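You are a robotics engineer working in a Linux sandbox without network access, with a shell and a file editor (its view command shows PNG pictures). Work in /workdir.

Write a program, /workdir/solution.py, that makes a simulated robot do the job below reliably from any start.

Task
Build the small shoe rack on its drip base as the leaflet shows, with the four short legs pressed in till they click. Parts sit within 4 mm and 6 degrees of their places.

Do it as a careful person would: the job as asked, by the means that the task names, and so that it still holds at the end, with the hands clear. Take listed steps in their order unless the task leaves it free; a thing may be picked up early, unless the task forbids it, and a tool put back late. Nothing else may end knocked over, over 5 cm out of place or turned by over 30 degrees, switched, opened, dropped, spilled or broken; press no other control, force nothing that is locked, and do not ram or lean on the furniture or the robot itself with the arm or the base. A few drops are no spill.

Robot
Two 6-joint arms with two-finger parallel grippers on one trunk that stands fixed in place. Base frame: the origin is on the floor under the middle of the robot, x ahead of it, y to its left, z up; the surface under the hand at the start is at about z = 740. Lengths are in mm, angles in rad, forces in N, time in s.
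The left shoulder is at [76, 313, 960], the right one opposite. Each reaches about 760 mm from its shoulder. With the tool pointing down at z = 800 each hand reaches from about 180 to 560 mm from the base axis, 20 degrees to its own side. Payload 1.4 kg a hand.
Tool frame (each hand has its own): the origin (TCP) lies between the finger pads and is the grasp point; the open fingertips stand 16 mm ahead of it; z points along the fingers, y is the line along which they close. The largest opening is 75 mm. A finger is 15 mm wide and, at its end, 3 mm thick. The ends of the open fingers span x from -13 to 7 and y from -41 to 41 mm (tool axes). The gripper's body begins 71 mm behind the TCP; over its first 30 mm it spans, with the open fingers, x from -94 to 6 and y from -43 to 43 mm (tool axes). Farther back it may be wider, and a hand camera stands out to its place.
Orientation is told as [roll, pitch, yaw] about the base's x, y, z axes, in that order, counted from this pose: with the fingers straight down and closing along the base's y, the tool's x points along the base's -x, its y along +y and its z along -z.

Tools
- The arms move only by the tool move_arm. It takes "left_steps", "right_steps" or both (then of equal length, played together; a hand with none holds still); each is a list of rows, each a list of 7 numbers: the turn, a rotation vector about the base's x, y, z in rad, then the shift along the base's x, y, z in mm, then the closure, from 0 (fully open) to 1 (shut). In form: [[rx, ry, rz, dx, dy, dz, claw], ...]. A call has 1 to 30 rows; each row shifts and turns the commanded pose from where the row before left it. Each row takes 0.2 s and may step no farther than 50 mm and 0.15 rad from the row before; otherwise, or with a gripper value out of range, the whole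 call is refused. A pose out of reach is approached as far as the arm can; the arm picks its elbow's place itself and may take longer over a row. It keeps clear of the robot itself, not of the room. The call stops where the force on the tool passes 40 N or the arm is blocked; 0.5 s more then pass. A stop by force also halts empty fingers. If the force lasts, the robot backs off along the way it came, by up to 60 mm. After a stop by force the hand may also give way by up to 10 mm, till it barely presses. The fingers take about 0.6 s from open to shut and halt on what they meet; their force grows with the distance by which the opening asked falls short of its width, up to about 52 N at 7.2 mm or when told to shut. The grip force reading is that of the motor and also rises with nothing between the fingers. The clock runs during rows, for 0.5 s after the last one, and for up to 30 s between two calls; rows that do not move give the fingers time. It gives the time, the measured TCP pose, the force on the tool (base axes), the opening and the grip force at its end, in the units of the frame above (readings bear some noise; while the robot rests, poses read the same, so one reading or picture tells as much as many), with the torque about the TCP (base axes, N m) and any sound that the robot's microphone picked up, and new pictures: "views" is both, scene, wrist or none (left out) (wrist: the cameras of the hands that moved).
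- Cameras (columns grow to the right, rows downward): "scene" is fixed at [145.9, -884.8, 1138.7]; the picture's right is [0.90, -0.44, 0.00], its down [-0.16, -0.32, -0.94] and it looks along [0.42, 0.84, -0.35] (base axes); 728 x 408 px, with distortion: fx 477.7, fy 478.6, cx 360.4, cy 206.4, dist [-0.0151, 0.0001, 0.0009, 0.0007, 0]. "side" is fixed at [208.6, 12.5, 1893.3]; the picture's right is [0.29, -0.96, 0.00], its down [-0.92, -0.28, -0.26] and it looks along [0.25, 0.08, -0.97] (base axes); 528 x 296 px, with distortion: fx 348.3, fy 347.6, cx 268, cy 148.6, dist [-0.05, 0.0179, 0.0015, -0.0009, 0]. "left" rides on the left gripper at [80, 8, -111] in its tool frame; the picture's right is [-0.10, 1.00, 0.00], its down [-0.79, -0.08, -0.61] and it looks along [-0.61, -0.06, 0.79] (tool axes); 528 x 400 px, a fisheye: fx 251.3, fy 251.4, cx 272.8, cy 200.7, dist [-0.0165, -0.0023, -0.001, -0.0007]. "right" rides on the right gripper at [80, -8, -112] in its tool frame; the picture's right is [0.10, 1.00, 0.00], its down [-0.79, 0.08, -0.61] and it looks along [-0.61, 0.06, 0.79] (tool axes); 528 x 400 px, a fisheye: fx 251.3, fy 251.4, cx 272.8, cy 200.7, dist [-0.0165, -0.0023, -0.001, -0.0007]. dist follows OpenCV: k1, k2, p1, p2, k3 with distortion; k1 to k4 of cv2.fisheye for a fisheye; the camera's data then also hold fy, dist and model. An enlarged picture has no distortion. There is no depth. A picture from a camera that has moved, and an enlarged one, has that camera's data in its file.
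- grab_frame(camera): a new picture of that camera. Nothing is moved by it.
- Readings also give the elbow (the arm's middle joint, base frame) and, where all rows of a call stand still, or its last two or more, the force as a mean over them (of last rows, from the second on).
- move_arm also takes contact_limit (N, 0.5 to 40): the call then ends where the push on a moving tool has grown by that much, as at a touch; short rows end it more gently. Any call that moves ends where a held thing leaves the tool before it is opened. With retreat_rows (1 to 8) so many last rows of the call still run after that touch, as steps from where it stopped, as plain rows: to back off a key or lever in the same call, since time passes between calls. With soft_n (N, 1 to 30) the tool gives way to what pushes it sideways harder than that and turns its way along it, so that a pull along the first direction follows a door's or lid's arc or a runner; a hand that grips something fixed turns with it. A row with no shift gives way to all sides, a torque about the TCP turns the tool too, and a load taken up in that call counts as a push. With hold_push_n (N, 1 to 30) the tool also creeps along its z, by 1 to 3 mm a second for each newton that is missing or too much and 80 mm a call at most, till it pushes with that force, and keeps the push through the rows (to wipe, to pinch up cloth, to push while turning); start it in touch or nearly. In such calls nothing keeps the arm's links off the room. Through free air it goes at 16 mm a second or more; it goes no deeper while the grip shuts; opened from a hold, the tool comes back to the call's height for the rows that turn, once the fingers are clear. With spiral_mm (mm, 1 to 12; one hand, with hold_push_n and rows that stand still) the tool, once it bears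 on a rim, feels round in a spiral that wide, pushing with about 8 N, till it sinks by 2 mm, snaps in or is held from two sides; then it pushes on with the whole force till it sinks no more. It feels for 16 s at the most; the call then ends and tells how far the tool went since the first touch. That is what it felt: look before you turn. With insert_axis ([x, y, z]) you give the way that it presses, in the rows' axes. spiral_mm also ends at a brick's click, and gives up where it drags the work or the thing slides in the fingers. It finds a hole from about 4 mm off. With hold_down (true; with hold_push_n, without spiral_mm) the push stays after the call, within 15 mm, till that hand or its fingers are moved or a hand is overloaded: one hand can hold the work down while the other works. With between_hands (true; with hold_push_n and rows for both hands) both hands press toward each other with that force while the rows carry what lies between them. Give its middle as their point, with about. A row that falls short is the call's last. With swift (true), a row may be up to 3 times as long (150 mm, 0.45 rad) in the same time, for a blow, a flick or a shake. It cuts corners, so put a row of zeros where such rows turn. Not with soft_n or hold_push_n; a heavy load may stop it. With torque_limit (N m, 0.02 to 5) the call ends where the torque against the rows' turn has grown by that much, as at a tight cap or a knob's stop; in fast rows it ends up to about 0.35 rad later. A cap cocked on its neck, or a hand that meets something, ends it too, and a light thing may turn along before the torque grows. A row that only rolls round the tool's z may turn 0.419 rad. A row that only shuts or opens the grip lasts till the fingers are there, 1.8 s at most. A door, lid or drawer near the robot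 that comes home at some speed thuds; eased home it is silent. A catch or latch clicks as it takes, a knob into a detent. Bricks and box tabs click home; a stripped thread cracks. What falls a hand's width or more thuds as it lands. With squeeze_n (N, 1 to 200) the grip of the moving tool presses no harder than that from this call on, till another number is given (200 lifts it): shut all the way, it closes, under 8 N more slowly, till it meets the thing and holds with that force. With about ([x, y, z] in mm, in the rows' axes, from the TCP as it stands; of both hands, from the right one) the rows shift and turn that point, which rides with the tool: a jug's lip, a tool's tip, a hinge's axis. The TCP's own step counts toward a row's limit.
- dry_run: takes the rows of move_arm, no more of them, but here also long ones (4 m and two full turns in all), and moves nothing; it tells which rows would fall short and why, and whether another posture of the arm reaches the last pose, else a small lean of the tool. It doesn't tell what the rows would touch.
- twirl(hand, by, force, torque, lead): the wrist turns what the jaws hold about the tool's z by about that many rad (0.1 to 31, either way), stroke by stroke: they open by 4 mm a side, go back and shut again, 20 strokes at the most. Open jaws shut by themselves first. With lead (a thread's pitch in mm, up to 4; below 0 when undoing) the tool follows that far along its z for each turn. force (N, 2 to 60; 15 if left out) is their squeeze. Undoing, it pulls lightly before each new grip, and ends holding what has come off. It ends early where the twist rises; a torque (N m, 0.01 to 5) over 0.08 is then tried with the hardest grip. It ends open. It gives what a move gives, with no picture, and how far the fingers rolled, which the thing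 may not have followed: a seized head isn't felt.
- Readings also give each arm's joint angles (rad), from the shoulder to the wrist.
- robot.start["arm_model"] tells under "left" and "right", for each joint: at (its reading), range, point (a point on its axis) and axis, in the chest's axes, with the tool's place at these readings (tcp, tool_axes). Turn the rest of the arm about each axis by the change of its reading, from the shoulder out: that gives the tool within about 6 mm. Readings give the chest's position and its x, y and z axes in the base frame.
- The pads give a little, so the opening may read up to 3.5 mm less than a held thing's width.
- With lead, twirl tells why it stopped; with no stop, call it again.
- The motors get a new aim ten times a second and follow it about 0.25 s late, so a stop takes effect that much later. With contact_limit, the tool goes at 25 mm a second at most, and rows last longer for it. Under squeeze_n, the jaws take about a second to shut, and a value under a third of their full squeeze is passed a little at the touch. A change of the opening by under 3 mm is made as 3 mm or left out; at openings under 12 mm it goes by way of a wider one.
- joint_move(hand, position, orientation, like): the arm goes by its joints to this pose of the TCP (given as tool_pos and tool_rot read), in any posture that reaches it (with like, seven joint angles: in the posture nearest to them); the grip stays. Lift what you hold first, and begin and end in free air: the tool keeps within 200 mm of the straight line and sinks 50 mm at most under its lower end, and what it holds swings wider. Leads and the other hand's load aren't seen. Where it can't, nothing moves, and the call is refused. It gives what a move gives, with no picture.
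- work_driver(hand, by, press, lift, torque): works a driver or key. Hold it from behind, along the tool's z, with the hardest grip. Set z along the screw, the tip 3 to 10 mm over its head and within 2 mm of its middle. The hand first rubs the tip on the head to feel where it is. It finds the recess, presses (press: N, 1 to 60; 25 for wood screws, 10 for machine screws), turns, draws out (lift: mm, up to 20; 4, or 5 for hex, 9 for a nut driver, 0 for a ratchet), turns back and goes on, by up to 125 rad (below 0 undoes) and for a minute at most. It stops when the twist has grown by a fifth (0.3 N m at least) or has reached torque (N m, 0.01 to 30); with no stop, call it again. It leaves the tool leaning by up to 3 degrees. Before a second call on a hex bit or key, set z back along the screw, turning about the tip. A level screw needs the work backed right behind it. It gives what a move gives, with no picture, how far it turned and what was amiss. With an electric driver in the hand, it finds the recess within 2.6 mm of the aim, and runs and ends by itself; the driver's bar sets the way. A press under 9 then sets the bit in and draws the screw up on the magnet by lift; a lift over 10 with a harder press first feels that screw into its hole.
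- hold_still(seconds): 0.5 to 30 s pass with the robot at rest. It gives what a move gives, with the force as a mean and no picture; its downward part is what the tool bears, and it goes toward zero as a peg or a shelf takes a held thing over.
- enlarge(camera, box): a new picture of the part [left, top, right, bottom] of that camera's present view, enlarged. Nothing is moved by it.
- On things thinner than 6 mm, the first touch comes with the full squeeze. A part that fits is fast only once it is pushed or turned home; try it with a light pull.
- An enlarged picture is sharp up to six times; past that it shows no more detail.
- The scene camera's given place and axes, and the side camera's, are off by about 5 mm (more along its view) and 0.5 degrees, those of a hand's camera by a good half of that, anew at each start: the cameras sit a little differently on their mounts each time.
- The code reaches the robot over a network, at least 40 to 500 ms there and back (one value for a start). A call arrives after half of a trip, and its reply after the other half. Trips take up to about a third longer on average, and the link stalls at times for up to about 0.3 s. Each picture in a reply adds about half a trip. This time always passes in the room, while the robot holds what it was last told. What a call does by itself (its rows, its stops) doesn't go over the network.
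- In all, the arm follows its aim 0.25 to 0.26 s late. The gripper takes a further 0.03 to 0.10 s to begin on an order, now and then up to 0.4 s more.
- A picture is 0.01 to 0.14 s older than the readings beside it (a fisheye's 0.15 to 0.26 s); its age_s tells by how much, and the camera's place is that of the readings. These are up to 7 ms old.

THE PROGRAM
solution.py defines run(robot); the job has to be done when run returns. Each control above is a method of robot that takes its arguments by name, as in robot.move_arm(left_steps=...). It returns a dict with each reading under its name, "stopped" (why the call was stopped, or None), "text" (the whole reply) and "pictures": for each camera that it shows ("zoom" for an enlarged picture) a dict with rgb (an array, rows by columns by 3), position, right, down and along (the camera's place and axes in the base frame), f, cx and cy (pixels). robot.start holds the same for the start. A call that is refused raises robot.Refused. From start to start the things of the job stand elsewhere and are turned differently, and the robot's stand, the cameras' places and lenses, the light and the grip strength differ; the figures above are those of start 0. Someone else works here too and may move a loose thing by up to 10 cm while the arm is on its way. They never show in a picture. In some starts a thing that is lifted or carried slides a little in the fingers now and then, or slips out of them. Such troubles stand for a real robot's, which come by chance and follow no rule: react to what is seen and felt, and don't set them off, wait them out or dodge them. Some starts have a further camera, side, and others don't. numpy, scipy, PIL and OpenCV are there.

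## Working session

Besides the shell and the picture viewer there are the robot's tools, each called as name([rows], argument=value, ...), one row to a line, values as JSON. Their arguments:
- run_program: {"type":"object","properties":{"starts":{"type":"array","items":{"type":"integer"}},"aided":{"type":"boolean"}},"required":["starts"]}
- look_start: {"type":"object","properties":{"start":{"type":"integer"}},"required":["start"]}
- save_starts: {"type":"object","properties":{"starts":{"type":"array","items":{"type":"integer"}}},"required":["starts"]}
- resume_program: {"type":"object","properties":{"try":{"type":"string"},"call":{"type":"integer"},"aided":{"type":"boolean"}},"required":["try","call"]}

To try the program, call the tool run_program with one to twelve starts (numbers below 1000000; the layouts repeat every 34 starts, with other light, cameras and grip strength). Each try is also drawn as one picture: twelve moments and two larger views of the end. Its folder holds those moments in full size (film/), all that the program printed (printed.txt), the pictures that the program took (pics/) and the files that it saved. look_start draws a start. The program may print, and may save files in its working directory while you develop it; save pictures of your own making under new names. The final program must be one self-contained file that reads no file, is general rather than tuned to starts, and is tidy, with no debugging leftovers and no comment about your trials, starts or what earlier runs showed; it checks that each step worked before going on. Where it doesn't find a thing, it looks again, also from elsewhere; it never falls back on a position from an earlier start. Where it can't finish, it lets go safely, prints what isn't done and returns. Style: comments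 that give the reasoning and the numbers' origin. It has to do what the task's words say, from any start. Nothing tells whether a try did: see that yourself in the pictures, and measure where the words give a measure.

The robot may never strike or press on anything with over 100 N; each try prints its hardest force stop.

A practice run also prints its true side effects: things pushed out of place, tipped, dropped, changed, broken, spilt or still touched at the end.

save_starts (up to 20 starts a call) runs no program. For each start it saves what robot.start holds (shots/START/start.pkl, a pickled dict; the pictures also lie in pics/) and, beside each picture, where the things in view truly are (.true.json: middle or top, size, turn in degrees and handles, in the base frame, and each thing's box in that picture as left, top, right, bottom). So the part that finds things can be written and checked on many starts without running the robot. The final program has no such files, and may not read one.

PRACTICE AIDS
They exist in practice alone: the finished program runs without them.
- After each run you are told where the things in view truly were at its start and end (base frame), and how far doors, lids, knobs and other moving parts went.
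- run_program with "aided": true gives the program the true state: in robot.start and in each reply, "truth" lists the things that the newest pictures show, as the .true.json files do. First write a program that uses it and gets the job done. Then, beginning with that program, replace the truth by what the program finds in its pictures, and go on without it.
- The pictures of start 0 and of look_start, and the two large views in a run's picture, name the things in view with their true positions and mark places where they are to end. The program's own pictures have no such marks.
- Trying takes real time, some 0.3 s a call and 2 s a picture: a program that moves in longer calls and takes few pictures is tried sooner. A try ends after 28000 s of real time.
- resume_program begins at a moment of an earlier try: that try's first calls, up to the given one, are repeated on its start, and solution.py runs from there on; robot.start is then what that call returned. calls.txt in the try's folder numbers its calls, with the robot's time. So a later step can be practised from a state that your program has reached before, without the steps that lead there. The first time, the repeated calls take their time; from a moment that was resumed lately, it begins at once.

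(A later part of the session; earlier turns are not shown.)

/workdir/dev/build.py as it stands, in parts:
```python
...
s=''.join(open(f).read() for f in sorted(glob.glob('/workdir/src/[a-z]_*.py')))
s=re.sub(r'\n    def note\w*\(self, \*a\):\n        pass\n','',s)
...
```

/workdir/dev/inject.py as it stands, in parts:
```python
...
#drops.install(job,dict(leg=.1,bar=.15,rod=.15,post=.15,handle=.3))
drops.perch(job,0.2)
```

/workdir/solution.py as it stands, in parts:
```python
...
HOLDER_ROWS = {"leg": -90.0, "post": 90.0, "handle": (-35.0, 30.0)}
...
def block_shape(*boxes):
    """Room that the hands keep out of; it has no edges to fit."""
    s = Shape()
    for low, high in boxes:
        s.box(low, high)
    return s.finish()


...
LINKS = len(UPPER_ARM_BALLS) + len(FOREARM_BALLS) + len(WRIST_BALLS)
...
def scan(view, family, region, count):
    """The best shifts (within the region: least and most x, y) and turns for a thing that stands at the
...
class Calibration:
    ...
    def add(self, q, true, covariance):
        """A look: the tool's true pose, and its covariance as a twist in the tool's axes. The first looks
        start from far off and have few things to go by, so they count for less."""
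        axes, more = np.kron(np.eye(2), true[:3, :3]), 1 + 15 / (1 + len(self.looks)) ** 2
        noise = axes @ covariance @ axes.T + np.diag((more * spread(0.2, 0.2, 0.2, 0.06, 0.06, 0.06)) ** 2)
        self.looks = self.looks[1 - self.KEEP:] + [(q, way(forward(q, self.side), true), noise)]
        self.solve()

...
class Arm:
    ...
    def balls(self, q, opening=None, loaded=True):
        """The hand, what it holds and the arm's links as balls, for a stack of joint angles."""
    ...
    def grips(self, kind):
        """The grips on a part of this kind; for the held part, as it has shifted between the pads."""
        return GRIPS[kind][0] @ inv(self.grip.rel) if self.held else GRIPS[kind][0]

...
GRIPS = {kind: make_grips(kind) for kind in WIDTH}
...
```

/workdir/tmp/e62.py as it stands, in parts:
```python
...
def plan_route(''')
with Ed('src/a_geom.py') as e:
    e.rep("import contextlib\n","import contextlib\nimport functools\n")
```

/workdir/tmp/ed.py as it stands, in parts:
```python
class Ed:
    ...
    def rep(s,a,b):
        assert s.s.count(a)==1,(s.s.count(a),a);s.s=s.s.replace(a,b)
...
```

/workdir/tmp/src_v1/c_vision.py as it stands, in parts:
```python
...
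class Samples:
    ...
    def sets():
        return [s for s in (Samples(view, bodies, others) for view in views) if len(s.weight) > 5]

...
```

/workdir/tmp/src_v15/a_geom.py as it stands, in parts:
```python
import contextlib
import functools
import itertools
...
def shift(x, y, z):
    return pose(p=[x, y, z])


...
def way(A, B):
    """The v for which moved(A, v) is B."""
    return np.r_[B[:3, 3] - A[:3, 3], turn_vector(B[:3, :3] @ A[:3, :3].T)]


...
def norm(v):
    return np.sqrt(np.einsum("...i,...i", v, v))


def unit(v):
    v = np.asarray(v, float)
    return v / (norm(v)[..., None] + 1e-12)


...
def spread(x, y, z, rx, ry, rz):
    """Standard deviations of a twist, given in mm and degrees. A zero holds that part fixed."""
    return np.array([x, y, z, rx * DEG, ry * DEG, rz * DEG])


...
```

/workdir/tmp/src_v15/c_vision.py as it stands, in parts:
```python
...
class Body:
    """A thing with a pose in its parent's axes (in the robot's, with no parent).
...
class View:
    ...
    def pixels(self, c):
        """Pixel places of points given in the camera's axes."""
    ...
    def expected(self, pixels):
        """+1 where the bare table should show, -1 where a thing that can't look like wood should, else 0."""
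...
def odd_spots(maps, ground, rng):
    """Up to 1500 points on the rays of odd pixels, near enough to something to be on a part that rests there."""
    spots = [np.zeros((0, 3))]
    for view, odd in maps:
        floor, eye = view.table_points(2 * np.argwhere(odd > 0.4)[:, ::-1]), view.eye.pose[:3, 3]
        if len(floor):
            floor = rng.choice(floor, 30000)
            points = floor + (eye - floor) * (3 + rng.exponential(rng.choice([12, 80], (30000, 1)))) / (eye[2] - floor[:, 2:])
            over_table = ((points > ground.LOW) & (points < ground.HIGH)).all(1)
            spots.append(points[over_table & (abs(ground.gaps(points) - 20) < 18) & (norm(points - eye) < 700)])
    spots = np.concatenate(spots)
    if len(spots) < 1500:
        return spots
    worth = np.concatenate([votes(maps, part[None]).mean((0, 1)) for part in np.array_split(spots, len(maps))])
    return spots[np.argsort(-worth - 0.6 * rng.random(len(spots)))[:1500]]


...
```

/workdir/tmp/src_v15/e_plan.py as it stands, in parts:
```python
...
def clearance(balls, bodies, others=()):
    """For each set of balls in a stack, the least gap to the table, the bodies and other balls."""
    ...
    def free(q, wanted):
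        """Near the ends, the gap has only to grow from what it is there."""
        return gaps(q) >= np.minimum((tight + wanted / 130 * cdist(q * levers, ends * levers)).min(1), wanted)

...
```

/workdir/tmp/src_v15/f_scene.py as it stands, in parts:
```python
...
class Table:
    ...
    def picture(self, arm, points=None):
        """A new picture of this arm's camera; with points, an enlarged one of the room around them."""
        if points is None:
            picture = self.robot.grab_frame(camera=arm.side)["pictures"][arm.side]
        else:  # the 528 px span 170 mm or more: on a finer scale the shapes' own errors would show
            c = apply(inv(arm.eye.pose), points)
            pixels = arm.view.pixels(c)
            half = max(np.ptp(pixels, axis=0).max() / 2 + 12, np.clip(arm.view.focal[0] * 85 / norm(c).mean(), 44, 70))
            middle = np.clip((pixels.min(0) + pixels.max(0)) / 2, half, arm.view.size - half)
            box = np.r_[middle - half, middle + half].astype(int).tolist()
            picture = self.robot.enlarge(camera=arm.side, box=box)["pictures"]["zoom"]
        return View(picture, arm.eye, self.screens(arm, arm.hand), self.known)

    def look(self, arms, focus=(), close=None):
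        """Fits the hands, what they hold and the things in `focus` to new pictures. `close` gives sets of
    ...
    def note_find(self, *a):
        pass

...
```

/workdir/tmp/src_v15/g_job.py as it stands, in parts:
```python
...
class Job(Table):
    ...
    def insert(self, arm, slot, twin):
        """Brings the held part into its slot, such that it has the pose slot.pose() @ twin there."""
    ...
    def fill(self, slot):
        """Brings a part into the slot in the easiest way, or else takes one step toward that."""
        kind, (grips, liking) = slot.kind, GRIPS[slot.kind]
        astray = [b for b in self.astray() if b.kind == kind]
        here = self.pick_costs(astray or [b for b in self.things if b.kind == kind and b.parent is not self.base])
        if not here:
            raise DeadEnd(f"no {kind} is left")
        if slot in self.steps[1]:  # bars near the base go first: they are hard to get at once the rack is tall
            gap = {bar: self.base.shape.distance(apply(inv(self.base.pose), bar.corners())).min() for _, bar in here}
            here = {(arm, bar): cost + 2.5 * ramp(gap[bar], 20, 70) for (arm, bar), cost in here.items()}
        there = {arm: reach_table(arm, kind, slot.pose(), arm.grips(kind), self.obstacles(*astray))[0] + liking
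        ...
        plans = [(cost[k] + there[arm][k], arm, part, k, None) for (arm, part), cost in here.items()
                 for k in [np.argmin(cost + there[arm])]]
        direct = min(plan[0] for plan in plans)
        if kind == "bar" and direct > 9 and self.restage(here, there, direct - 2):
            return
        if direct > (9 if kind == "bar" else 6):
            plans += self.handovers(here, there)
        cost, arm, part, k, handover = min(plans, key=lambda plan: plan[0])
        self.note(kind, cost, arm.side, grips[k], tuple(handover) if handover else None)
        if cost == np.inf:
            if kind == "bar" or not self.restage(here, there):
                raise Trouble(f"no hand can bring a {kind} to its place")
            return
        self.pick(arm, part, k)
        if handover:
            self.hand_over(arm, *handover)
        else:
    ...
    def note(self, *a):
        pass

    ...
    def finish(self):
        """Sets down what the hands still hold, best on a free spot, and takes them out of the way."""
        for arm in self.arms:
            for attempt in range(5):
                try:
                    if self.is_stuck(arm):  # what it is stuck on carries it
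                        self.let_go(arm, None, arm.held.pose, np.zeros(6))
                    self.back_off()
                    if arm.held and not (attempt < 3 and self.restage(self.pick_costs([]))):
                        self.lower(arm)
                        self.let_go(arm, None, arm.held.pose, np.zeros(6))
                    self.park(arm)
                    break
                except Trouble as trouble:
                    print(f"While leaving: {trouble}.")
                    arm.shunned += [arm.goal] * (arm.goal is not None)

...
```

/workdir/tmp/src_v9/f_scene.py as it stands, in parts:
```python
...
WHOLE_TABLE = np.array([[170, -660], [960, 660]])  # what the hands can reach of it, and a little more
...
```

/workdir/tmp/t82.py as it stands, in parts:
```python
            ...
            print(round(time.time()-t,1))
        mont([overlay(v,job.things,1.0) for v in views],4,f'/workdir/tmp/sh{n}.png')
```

```bash
cd /workdir; sed -n 290,570p src/f_scene.py
```

```text
        for part in np.array_split(np.arange(len(q)), 8):
            value[part] *= in_sight((points - eyes[part, None, :3, 3]) @ eyes[part, :3, :3], field)
        best = np.argsort(-value.sum(1))[:min(1200, value.any(1).sum())]
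        balls = arm.balls(q[best], 0) + [0, 0, 0, 30]
        best = best[clearance(balls, self.obstacles(), other.balls(other.q[None])[0]) > 10][:80]
        screens = self.screens(arm)()
        total, k = max(((value[k] @ ~hidden(eyes[k, :3, 3], points, screens), k) for k in best), default=(0, 0))
        return total, arm.calibration.true(q[k])

    # -- finding ---------------------------------------------------------------------------------
    def sightings(self, view, family, region):
        """Where a thing, with what stands in it, fits a view, the best place first. Gives for each the worth,
        whether the edges of all its parts fit, and the pose."""
        root, results = family[0], []
        before, self.things = (self.things, root.rel, root.sigma), list(dict.fromkeys(self.things + family))
        root.rel = on_table(0, 0, 0)
        for score, T in scan(view, family, region, 6):
            if root.kind in ("base", "rest") and T[:3, 0] @ before[1][:3, 0] < 0:  # both ends look alike
                T = T @ pose(rot_z(np.pi))
            root.put(None, T @ on_table(0, 0, 0), NEW)
            locate([view], outlined(family), [root], rounds=1)
            found = agreement(samples([view], outlined(family))).values()
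            hit, total = sum(found, np.zeros(2))
            self.note_find(root, score, hit, total, min((h / t for h, t in found if t > 10), default=0))
            if hit > (GONE + 0.05) * total > 12:
                fits = hit > FITS * total and all(h > GONE * t for h, t in found if t > 10)
                fits &= root.kind != "leaflet" or score > 0.8  # its print is full of edges
                results.append((hit / (total + 15) + 0.4 * score, fits, root.rel))
        self.things = before[0]
        root.put(None, *before[1:])
        return sorted(results, key=lambda r: -r[0])

    def find(self, view, family, region):
        """Takes a thing into the known ones where it fits a view well, if it does anywhere in the region."""
        for _, fits, T in self.sightings(view, family, region):
            if fits:
                self.things = list(dict.fromkeys(self.things + family))
                family[0].put(None, T, NEW)
                family[0].facing = [0, 0]  # only a fall turns a bar upside down
                return True
        return False

    def note_find(self, *a):
        pass

    def face_bar(self, bar, views):
        """Finds which way round a bar is, by fitting it in each way that it may be. Earlier looks count too, but
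        no more than one good look does. Tells whether it was otherwise than it seemed."""
        start, home, sigma, worth = bar.rel, bar.home, bar.sigma, np.array(bar.facing, float)
        for k in range(len(worth)):
            bar.put(bar.parent, start @ FLIPS[k], FALLEN if bar.parent else NEW / 2)
            locate(views, [bar], [bar], tries=2)
            hit, total = tally(views, [bar])
            worth[k] += max(hit - GONE * total, 0)
        self.note_face(bar, worth)
        best = worth.argmax()
        bar.rel, bar.home, bar.sigma = start @ FLIPS[best], home @ FLIPS[best], sigma
        bar.facing = np.maximum(worth[np.arange(len(worth)) ^ best] - worth[best], -25)  # two flips give a third
        return best > 0

    def note_face(self, *a):
        pass

    def recentre(self):
        """The first picture sets the things' axes no better than that hand's readings. This moves all things
        together, over the table, to where the looks of both arms agree best with their readings."""
        both = [(arm.calibration, arm.calibration.sway()) for arm in self.arms]
        change = -np.linalg.solve(sum(A.T @ c.inverse @ A for c, A in both), sum(A.T @ c.weights for c, A in both))
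        for body in self.obstacles():
            if body.parent is None:
                body.put(None, pose(rot_z(change[2]), [*change[:2], 0]) @ body.rel, body.sigma)
        for arm in self.arms:
            arm.calibration.follow_room(change)
            arm.reckon()

    def anchor(self, arm):
        """An arm's first look may be 6 degrees off. It is fitted to the base, which can't be mistaken."""
        base, view = Body("base", SHAPES["base"], None, on_table(0, 0, 0)), View(arm.view.lens, arm.eye, lambda: [arm.hand])
        for score, T in scan(view, [base], WHOLE_TABLE, 1):
            base.put(None, T @ base.rel, 8 * NEW)
            view.screens = lambda: [arm.hand, base]
            refine(samples([view], [base]), [base, arm.hand], 18, (9, 7, 5, 4, 3, 2))
            locate([view], [base], [base, arm.hand], tries=0, rounds=3)
            hit, total = tally([view], [base])
            self.note_find(base, score, hit, total, 0)
            if hit > FITS * total > 70:
                if self.base is None:
                    self.base = base
                    self.things.append(base)
                    base.put(None, base.rel, STANDING)
                twin = max(base.pose @ TWINS["base"], key=lambda T: T[:3, 0] @ self.base.pose[:3, 0])
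                arm.hand.rel = self.base.pose @ inv(twin) @ arm.pose
                return True
        arm.reckon()
        return False

    def go_look(self, arms, points, weights, past, field=0.92, sight=overlook):
        """Takes a picture of the points, and if possible of the base, from a place unlike the past ones."""
        if self.base:
            corners = apply(self.base.pose, np.mgrid[-180:181:180, -95:96:95, 20:21].reshape(3, -1).T)
            points = np.r_[points, corners]
            weights = np.r_[weights / weights.sum(), np.full(9, 0.03 if arms[0].calibration.looks else 1)]
            field = np.r_[np.full(len(points) - 9, field), np.full(9, 0.92)]

        def worth(eyes):
            return weights * sight(eyes, points) * novelty(eyes, past)

        (total, T), arm = max(((self.lookout(arm, points, worth, field), arm) for arm in arms), key=lambda r: r[0][0])
        past.append((T @ arm.eye.rel)[:3, 3])
        if total > 0:
            self.go(arm, T, opening=0)
        arm.view = self.picture(arm)
        return arm

    def confirm(self, family, T, past):
        """Has a close look at a place where a thing seemed to be. Returns the arm that looked."""
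        root = family[0]
        root.put(None, T, NEW)
        points = np.concatenate([b.corners() for b in outlined(family)])
        arm = self.go_look(self.free_arms(), points, np.ones(len(points)), past, 0.65 if root.kind == "bar" else 0.85)
        self.orient(arm)
        views = [arm.view]
        if self.find(arm.view, family, around(T, 50)) and root.kind == "bar":
            views.append(self.picture(arm, root.corners()))
            self.face_bar(root, views)
            locate(views, [root], [root], tries=2)
            hit, total = tally(views, [root])
            self.note_find(root, 'confirm', hit, total, 0)
            if hit < (GONE + 0.1) * total:
                self.things.remove(root)
        self.fit([arm], [arm], views, [])
        return arm

    def seek(self, wanted, middle, width):
        """Looks at the spots seen the least, with each arm in turn, and follows up what shows there, till all
        wanted things are found. They are likeliest within `width` of `middle`. A place that was looked at in
        vain counts for less. Returns what isn't found."""
        need, leads, tried, past, turns = likelihood(middle, width), [], [], [np.zeros(3)], itertools.cycle(self.free_arms())
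        for count in range(18 + 3 * len(wanted)):
            first = {family[0].kind: family for family in wanted[::-1]}
            leads = [(worth, kind, T) for worth, kind, T in leads if kind in first and not any(covers(b, T) for b in self.roots())]
            best = max(leads, key=lambda lead: lead[0], default=[0])
            if best[0] > np.interp(count, (10, 25), (0.55, 0.4)) and all(arm.calibration.looks for arm in self.arms):
                tried.append(best[1:])
                leads = [(worth * 0.65 ** (kind == best[1] and alike(T, best[2])), kind, T) for worth, kind, T in leads]
                arm = self.confirm(first[best[1]], best[2], past)
            else:
                arm = self.go_look([next(turns)], SPOTS, need, past)
                if not (arm.calibration.looks or self.anchor(arm)):
                    continue
                self.orient(arm)
                self.fit([arm], [arm], [arm.view], [])
            for family in wanted:  # the leaflet is only to be kept clear of, and needs no close look
                if family[0].kind == "leaflet" and family[0] not in self.things:
                    self.find(arm.view, family, WHOLE_TABLE)
            wanted = [family for family in wanted if family[0] not in self.things]
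            if not wanted:
                break
            need *= 1 - 0.8 * arm.view.sees(SPOTS, self.things) * overlook(arm.eye.pose[None, :3, 3], SPOTS)[0]
            for kind, family in {family[0].kind: family for family in wanted}.items():
                found = self.sightings(arm.view, family, WHOLE_TABLE)
                leads += [(worth * 0.87 ** sum(k == kind and alike(T, U) for k, U in tried), kind, T)
                          for n, (worth, _, T) in enumerate(found) if not any(alike(T, better[2]) for better in found[:n])]
        return [family[0] for family in wanted]

    @contextlib.contextmanager
    def keeping_off(self, *boxes):
        """Meanwhile the hands keep out of these boxes over the table, in which unknown things may be."""
        unknown = Body("unknown", block_shape(*boxes), None, on_table(0, 0, 0))
        self.things.append(unknown)
        try:
            yield
        finally:
            self.things.remove(unknown)

    def survey(self):
        """Finds all things. Till then the hands keep over the posts' height, and off the leaflet's side."""
        with self.keeping_off(([150, -900, 0], [1200, 900, 140]), ([560, -900, 0], [1200, 900, 270])):
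            missing = self.seek(kit(), [500, 0], 260)
        if missing and missing[0].kind != "leaflet":
            raise DeadEnd(f"the {missing[0].kind if self.base else 'base'} can't be found")
        self.recentre()
        self.surveyed = True

    # -- finding again ---------------------------------------------------------------------------
    def overview(self, points, weights, past, enlarged=False, sight=overlook):
        """A look by a free arm from a lookout. Its views stay true when the arm moves on."""
        arm = self.go_look(self.free_arms(), points, weights, past, 0.7 if enlarged else 0.92, sight)
        self.orient(arm)
        views = [arm.view] + (self.close_ups([arm], [points]) if enlarged else [])
        self.fit([arm], [arm], views, [])
        hand = Body("hand", arm.hand.shape, None, arm.pose)
        eye = Body("eye", None, hand, arm.eye.rel)
        eye.wood = arm.eye.wood
        return [View(view.lens, eye, self.screens(arm, hand), self.known) for view in views]

    def doubts(self, part):
        """How often a part's place has disappointed lately."""
        balls = part.shape.balls[:, :3]
        return sum(cdist(apply(part.pose, balls), apply(T, balls)).min(1).mean() < 8 for T in self.doubted[-8:])

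    def fit_fallen(self, part, views, starts, handicap):
        """Fits a part from each of these poses, a bar also turned over. Returns the best fit's pose, its worth
        and its lead over the other ways round."""
        flips, results = FLIPS[:4 if part.kind == "bar" else 1], []
        for T, flip in itertools.product(starts, flips):
            part.put(None, T @ flip, FALLEN)
            locate(views, [part], [part], tries=2)
            hit, total = tally(views, [part])
            self.note_find(part, 'fallen', hit, total, handicap())
            results.append((hit - (GONE + handicap() + 0.05 * min(self.doubts(part), 4)) * total, part.pose))
        worth, T = max(results, key=lambda r: r[0])
        return T, worth, worth - max((w for w, U in results if len(flips) > 1 and norm(way(T, U)[3:]) > 1), default=0)

    def hunt(self, part, seats):
        """Seeks a part that may lie in any way, first around where it was, or that has dropped into one of the
        seats. What looks like it is looked at closely, till it fits from two sides; the longer the search,
        the less well it has to fit. Tells whether it was found."""
        guess, last = part.pose, part.corners().mean(0)
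        ground, need = Ground([b for b in self.obstacles() if b.kind != "unknown"]), likelihood(last[:2], 60)
        maps, views, past, promising, agreed = [], [], [np.zeros(3)], False, 0

        def handicap():
            """How much more of its edges the part has to show, because it would float or lie inside things by
            more than a socket's depth; or how much less, because it fills odd spots."""
            floating, sunk = ground.support(part.pose[None], part.shape)
            odd = oddness(maps, part.pose[None], part.shape)[0]
            return 0.012 * floating[0] + 0.5 * (sunk > 2).mean() ** 2 - 0.3 * np.clip(odd, -0.1, 0.4)

        for count in range(26):
            part.rel = guess
            new = self.overview(part.corners(), np.ones(8), past, True) if promising else self.overview(SPOTS, need, past)
            need *= 1 - 0.6 * new[0].sees(SPOTS) * overlook(new[0].eye.pose[None, :3, 3], SPOTS)[0]
            maps, views = maps[-2:] + [(new[0], odd_map(new[0], self.base))], views[-4:] + new
            self.things.append(part)
            starts = fallen_poses(maps, part.shape, ground, last)[:1 if agreed else 4] + seats * (not agreed)
            if promising and len(part.shape.tubes) == 1:  # only its ends tell where a tube lies along its length
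                starts += [guess @ shift(*d * unit(np.ptp(part.shape.balls[:, :3], axis=0))) for d in (-18, -12, -6, 6, 12, 18)]
            part.rel, worth, lead = self.fit_fallen(part, views, [guess] + starts, handicap)
            hit, total = tally(new, [part])
            fits = hit > (np.interp(count, (6, 18), (FITS, GONE + 0.1)) + max(handicap(), -0.04)) * total > 5
            if promising and not fits:
                self.doubted.append(guess)
            guess, agreed, promising = part.pose, (agreed + fits) * promising, worth > 1.5
            self.note_hunt(part, maps, views, agreed, lead)
            if promising and agreed >= 2 and lead > 14 - 2 * agreed:
                part.put(self.base, inv(self.base.pose) @ guess, FALLEN / 2)
                part.facing = [0, -5, -5, -5]
                return True
            self.things.remove(part)
        return False

    def note_hunt(self, *a):
        pass

    def forget(self, body):
        self.lost.append(self.family(body))
        self.things = [b for b in self.things if b not in self.lost[-1]]

    def find_lost(self, slots):
        """A thing that stood on the table is sought standing, as someone may have moved it; a part also lying,
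        and in these slots."""
        while self.lost:
            family = self.lost[0]
            body, corners = family[0], np.concatenate([b.corners() for b in family])
            stood = body.parent is None and body.sigma.any()
            height = corners[:, 2].max() - TABLE if stood else BAR_HEIGHT
            with self.keeping_off(([*corners.min(0)[:2] - 100, 0], [*corners.max(0)[:2] + 100, height])):
                body.put(None, body.pose, body.sigma)
                last = body.pose
                if not stood or body.kind in ("leg", "post", "rod") or self.seek([family], last[:2, 3], 80):
                    body.rel = last
                    if body.kind not in LIFT or not self.hunt(body, [s.pose() for s in slots if s.kind == body.kind]):
                        raise DeadEnd(f"the {body.kind} can't be found")
            self.lost.pop(0)
```

```bash
cd /workdir; awk 'length>125 {print FILENAME": "FNR": "length": "$0}' src/*.py | grep -v "self.note"
```

```text
src/c_vision.py: 191: 126:         self.sides = view.expected((self.pixels[:, None] + [[-3], [3]] * self.normals[:, None]).reshape(-1, 2)).reshape(-1, 2)
src/c_vision.py: 309: 130:                       s.weight[keep] * s.weight.sum() / s.weight[keep].sum(), np.full(len(keep), s.view.eye is sets[0].view.eye)))
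src/c_vision.py: 540: 126:             points = floor + (eye - floor) * (3 + rng.exponential(rng.choice([12, 80], (30000, 1)))) / (eye[2] - floor[:, 2:])
src/e_plan.py: 35: 134:     return clearance(balls, [Body("", block_shape(([*b.shape.low[:2], 0], [*b.shape.high[:2], 1000])), None, b.pose) for b in bodies])
src/e_plan.py: 63: 144:                   + 25 * ramp(q[:, 2] - FOREARM_RISE, 0.6, 0.25) ** 2 + 0.3 * q[:, 4] ** 2 + 0.05 * q[:, 5] ** 2 + gap_cost(stand_gap(q) / 2.5))
src/e_plan.py: 215: 128:                    clearance(moving[:, -2 - LINKS:], [], fixed[0]).min(), clearance(fixed[:, -2 - LINKS:], [], moving[0]).min())
src/e_plan.py: 288: 129:         passable = functools.cache(lambda a, b: free(np.linspace(nodes[a], nodes[b], 4 + int(lengths[a, b] / 14)), wanted).all())
src/f_scene.py: 22: 127:     parts += [make("handle", holder, shift(x, 0, HOLDER_FLOOR), spread(0.5, 0.5, 0, 0, 1, 0.3)) for x in HOLDER_ROWS["handle"]]
src/f_scene.py: 430: 131:             leads = [(worth, kind, T) for worth, kind, T in leads if kind in first and not any(covers(b, T) for b in self.roots())]
src/f_scene.py: 527: 128:                 starts += [guess @ shift(*d * unit(np.ptp(part.shape.balls[:, :3], axis=0))) for d in (-18, -12, -6, 6, 12, 18)]
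src/g_job.py: 8: 126: IN_PADS = spread(2, 0.3, 2, 0.4, 2, 0.4), spread(5, 0.3, 5, 0.4, 2, 0.4)  # a held part can shift and turn only along the pads
src/g_job.py: 420: 129:                 results += [(cost[k] + at[arm][0][k] + onward, arm, part, k, spot, at[arm][1][k]) for arm, cost in before.items()
```

```bash
cd /workdir; cat > tmp/e90.py <<'EOF'
import sys;sys.path.insert(0,'/workdir/tmp')
from ed import Ed
with Ed('src/a_geom.py') as e:
    e.rep('import contextlib\n','''"""Builds the small shoe rack on its drip base in the leaflet's order: four short legs, pressed in till they
click; two side bars, pockets inward; three rods; four long posts; two side bars; three rods; two handles.

The arms' readings are off by far more than the sockets' play of 3 to 4 mm, so all is done by sight. The things'
shapes are fitted to the hand cameras' pictures, and each fit also tells where that hand truly is. While one hand
places a part, the other watches from the side. Each step is checked by the grip's width, the click or a look.
After a step that went wrong the hands back off, seek what has moved or fallen, and try in another way.
"""
import contextlib
''')
with Ed('src/c_vision.py') as e:
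    e.rep('''        self.sides = view.expected((self.pixels[:, None] + [[-3], [3]] * self.normals[:, None]).reshape(-1, 2)).reshape(-1, 2)
''','''        beside = self.pixels[:, None] + [[-3], [3]] * self.normals[:, None]
        self.sides = view.expected(beside.reshape(-1, 2)).reshape(-1, 2)
''')
    e.rep('''s.weight[keep].sum(), np.full(len(keep), s.view.eye is sets[0].view.eye)))''','''s.weight[keep].sum(),
                      np.full(len(keep), s.view.eye is sets[0].view.eye)))''')
    e.rep('''            floor = rng.choice(floor, 30000)
            points = floor + (eye - floor) * (3 + rng.exponential(rng.choice([12, 80], (30000, 1)))) / (eye[2] - floor[:, 2:])
''','''            floor, height = rng.choice(floor, 30000), 3 + rng.exponential(rng.choice([12, 80], (30000, 1)))
            points = floor + (eye - floor) * height / (eye[2] - floor[:, 2:])
''')
with Ed('src/e_plan.py') as e:
    e.rep('''    return clearance(balls, [Body("", block_shape(([*b.shape.low[:2], 0], [*b.shape.high[:2], 1000])), None, b.pose) for b in bodies])
''','''    return clearance(balls, [Body("", block_shape(([*b.shape.low[:2], 0], [*b.shape.high[:2], 1000])), None, b.pose)
                             for b in bodies])
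''')
    e.rep('''0.6, 0.25) ** 2 + 0.3 * q[:, 4] ** 2''','''0.6, 0.25) ** 2
                  + 0.3 * q[:, 4] ** 2''')
    e.rep('''[], fixed[0]).min(), clearance(fixed[:, -2 - LINKS:]''','''[], fixed[0]).min(),
                   clearance(fixed[:, -2 - LINKS:]''')
    e.rep('''        passable = functools.cache(lambda a, b: free(np.linspace(nodes[a], nodes[b], 4 + int(lengths[a, b] / 14)), wanted).all())
''','''        passable = functools.cache(
            lambda a, b: free(np.linspace(nodes[a], nodes[b], 4 + int(lengths[a, b] / 14)), wanted).all())
''')
with Ed('src/f_scene.py') as e:
    e.rep('''spread(0.5, 0.5, 0, 0, 1, 0.3)) for x in HOLDER_ROWS["handle"]]''','''spread(0.5, 0.5, 0, 0, 1, 0.3))
              for x in HOLDER_ROWS["handle"]]''')
    e.rep('''in leads if kind in first and not any(covers''','''in leads
                     if kind in first and not any(covers''')
    e.rep('''                starts += [guess @ shift(*d * unit(np.ptp(part.shape.balls[:, :3], axis=0))) for d in (-18, -12, -6, 6, 12, 18)]
''','''                along = unit(np.ptp(part.shape.balls[:, :3], axis=0))
                starts += [guess @ shift(*d * along) for d in (-18, -12, -6, 6, 12, 18)]
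''')
    e.rep('''            half = max(np.ptp(pixels, axis=0).max() / 2 + 12, np.clip(arm.view.focal[0] * 85 / norm(c).mean(), 44, 70))
''','''            least = np.clip(arm.view.focal[0] * 85 / norm(c).mean(), 44, 70)
            half = np.clip(np.ptp(pixels, axis=0).max() / 2 + 12, least, arm.view.size.min() / 2)
''')
with Ed('src/g_job.py') as e:
    e.rep('''IN_PADS = spread(2, 0.3, 2, 0.4, 2, 0.4), spread(5, 0.3, 5, 0.4, 2, 0.4)  # a held part can shift and turn only along the pads
''','''# A held part can shift and turn only along the pads; the second is for a rod.
IN_PADS = spread(2, 0.3, 2, 0.4, 2, 0.4), spread(5, 0.3, 5, 0.4, 2, 0.4)
''')
    e.rep('''at[arm][1][k]) for arm, cost in before.items()
                            for k in''','''at[arm][1][k])
                            for arm, cost in before.items() for k in''')
    e.rep('''    except Trouble as trouble:
        left = [slot''','''    except Exception as trouble:  # whatever it was, the hands still have to let go safely
        left = [slot''')
EOF
python3 tmp/e90.py; python3 dev/build.py; awk 'length>125 {print FNR": "length": "$0}' solution.py; tail -12 solution.py; python3 - <<'EOF'
import ast,re
src=open('/workdir/solution.py').read()
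t=ast.parse(src)
names=set()
for n in ast.walk(t):
    if isinstance(n,(ast.FunctionDef,ast.ClassDef)): names.add(n.name)
for n in t.body:
    if isinstance(n,ast.Assign):
        for x in ast.walk(n.targets[0]):
            if isinstance(x,ast.Name): names.add(x.id)
for n in sorted(names):
    if len(re.findall(r'\b'+n+r'\b',src))<2: print('unused',n)
# unused locals
for f in ast.walk(t):
    if isinstance(f,ast.FunctionDef):
        st={x.id for x in ast.walk(f) if isinstance(x,ast.Name) and isinstance(x.ctx,ast.Store)}
        ld={x.id for x in ast.walk(f) if isinstance(x,ast.Name) and isinstance(x.ctx,ast.Load)}
        args={a.arg for a in f.args.args}-{'self'}
        u=(st|args)-ld-{'_'}
        if u: print(f.name,u)
EOF
```

```text
2961 lines
            print(f"These parts don't seem to sit right: {', '.join(slot.kind for slot in wrong)}.")


def run(robot):
    job = Job(robot)
    try:
        job.survey()
        job.work()
    except Exception as trouble:  # whatever it was, the hands still have to let go safely
        left = [slot.kind for slot in job.empty_slots()] if job.steps else ["all parts"]
        print(f"The work has stopped: {trouble}. Still to be placed: {', '.join(left) or 'nothing'}.")
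    job.finish()
unused run
anchor {'score'}
fill {'grips'}
```

```bash
cd /workdir; cat > tmp/e91.py <<'EOF'
import sys;sys.path.insert(0,'/workdir/tmp')
from ed import Ed
with Ed('src/f_scene.py') as e:
    e.rep('for score, T in scan(view, [base], WHOLE_TABLE, 1):','for _, T in scan(view, [base], WHOLE_TABLE, 1):')
    e.rep('self.note_find(base, score, hit, total, 0)','self.note_find(base, _, hit, total, 0)')
with Ed('src/g_job.py') as e:
    e.rep('kind, (grips, liking) = slot.kind, GRIPS[slot.kind]','kind, liking = slot.kind, GRIPS[slot.kind][1]')
    e.rep('self.note(kind, cost, arm.side, grips[k],','self.note(kind, cost, arm.side, GRIPS[kind][0][k],')
EOF
python3 tmp/e91.py; python3 dev/build.py; python3 -c "
import solution; print('ok')"; rm -rf __pycache__; cp solution.py tmp/sol_v16.py; cp -r src tmp/src_v16; sed -i 's/^drops.perch/#drops.perch/' dev/inject.py; cat dev/inject.py
```

```text
2961 lines
ok
import drops
def limit(job,n):
    left=len(job.empty_slots());f=Job.next_step
    def g(self):
        if len(self.empty_slots())<=left-n: raise DeadEnd('LIMIT')
        return f(self)
    Job.next_step=g
#limit(job,2)
#drops.install(job,dict(leg=.1,bar=.15,rod=.15,post=.15,handle=.3))
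#drops.perch(job,0.2)
```

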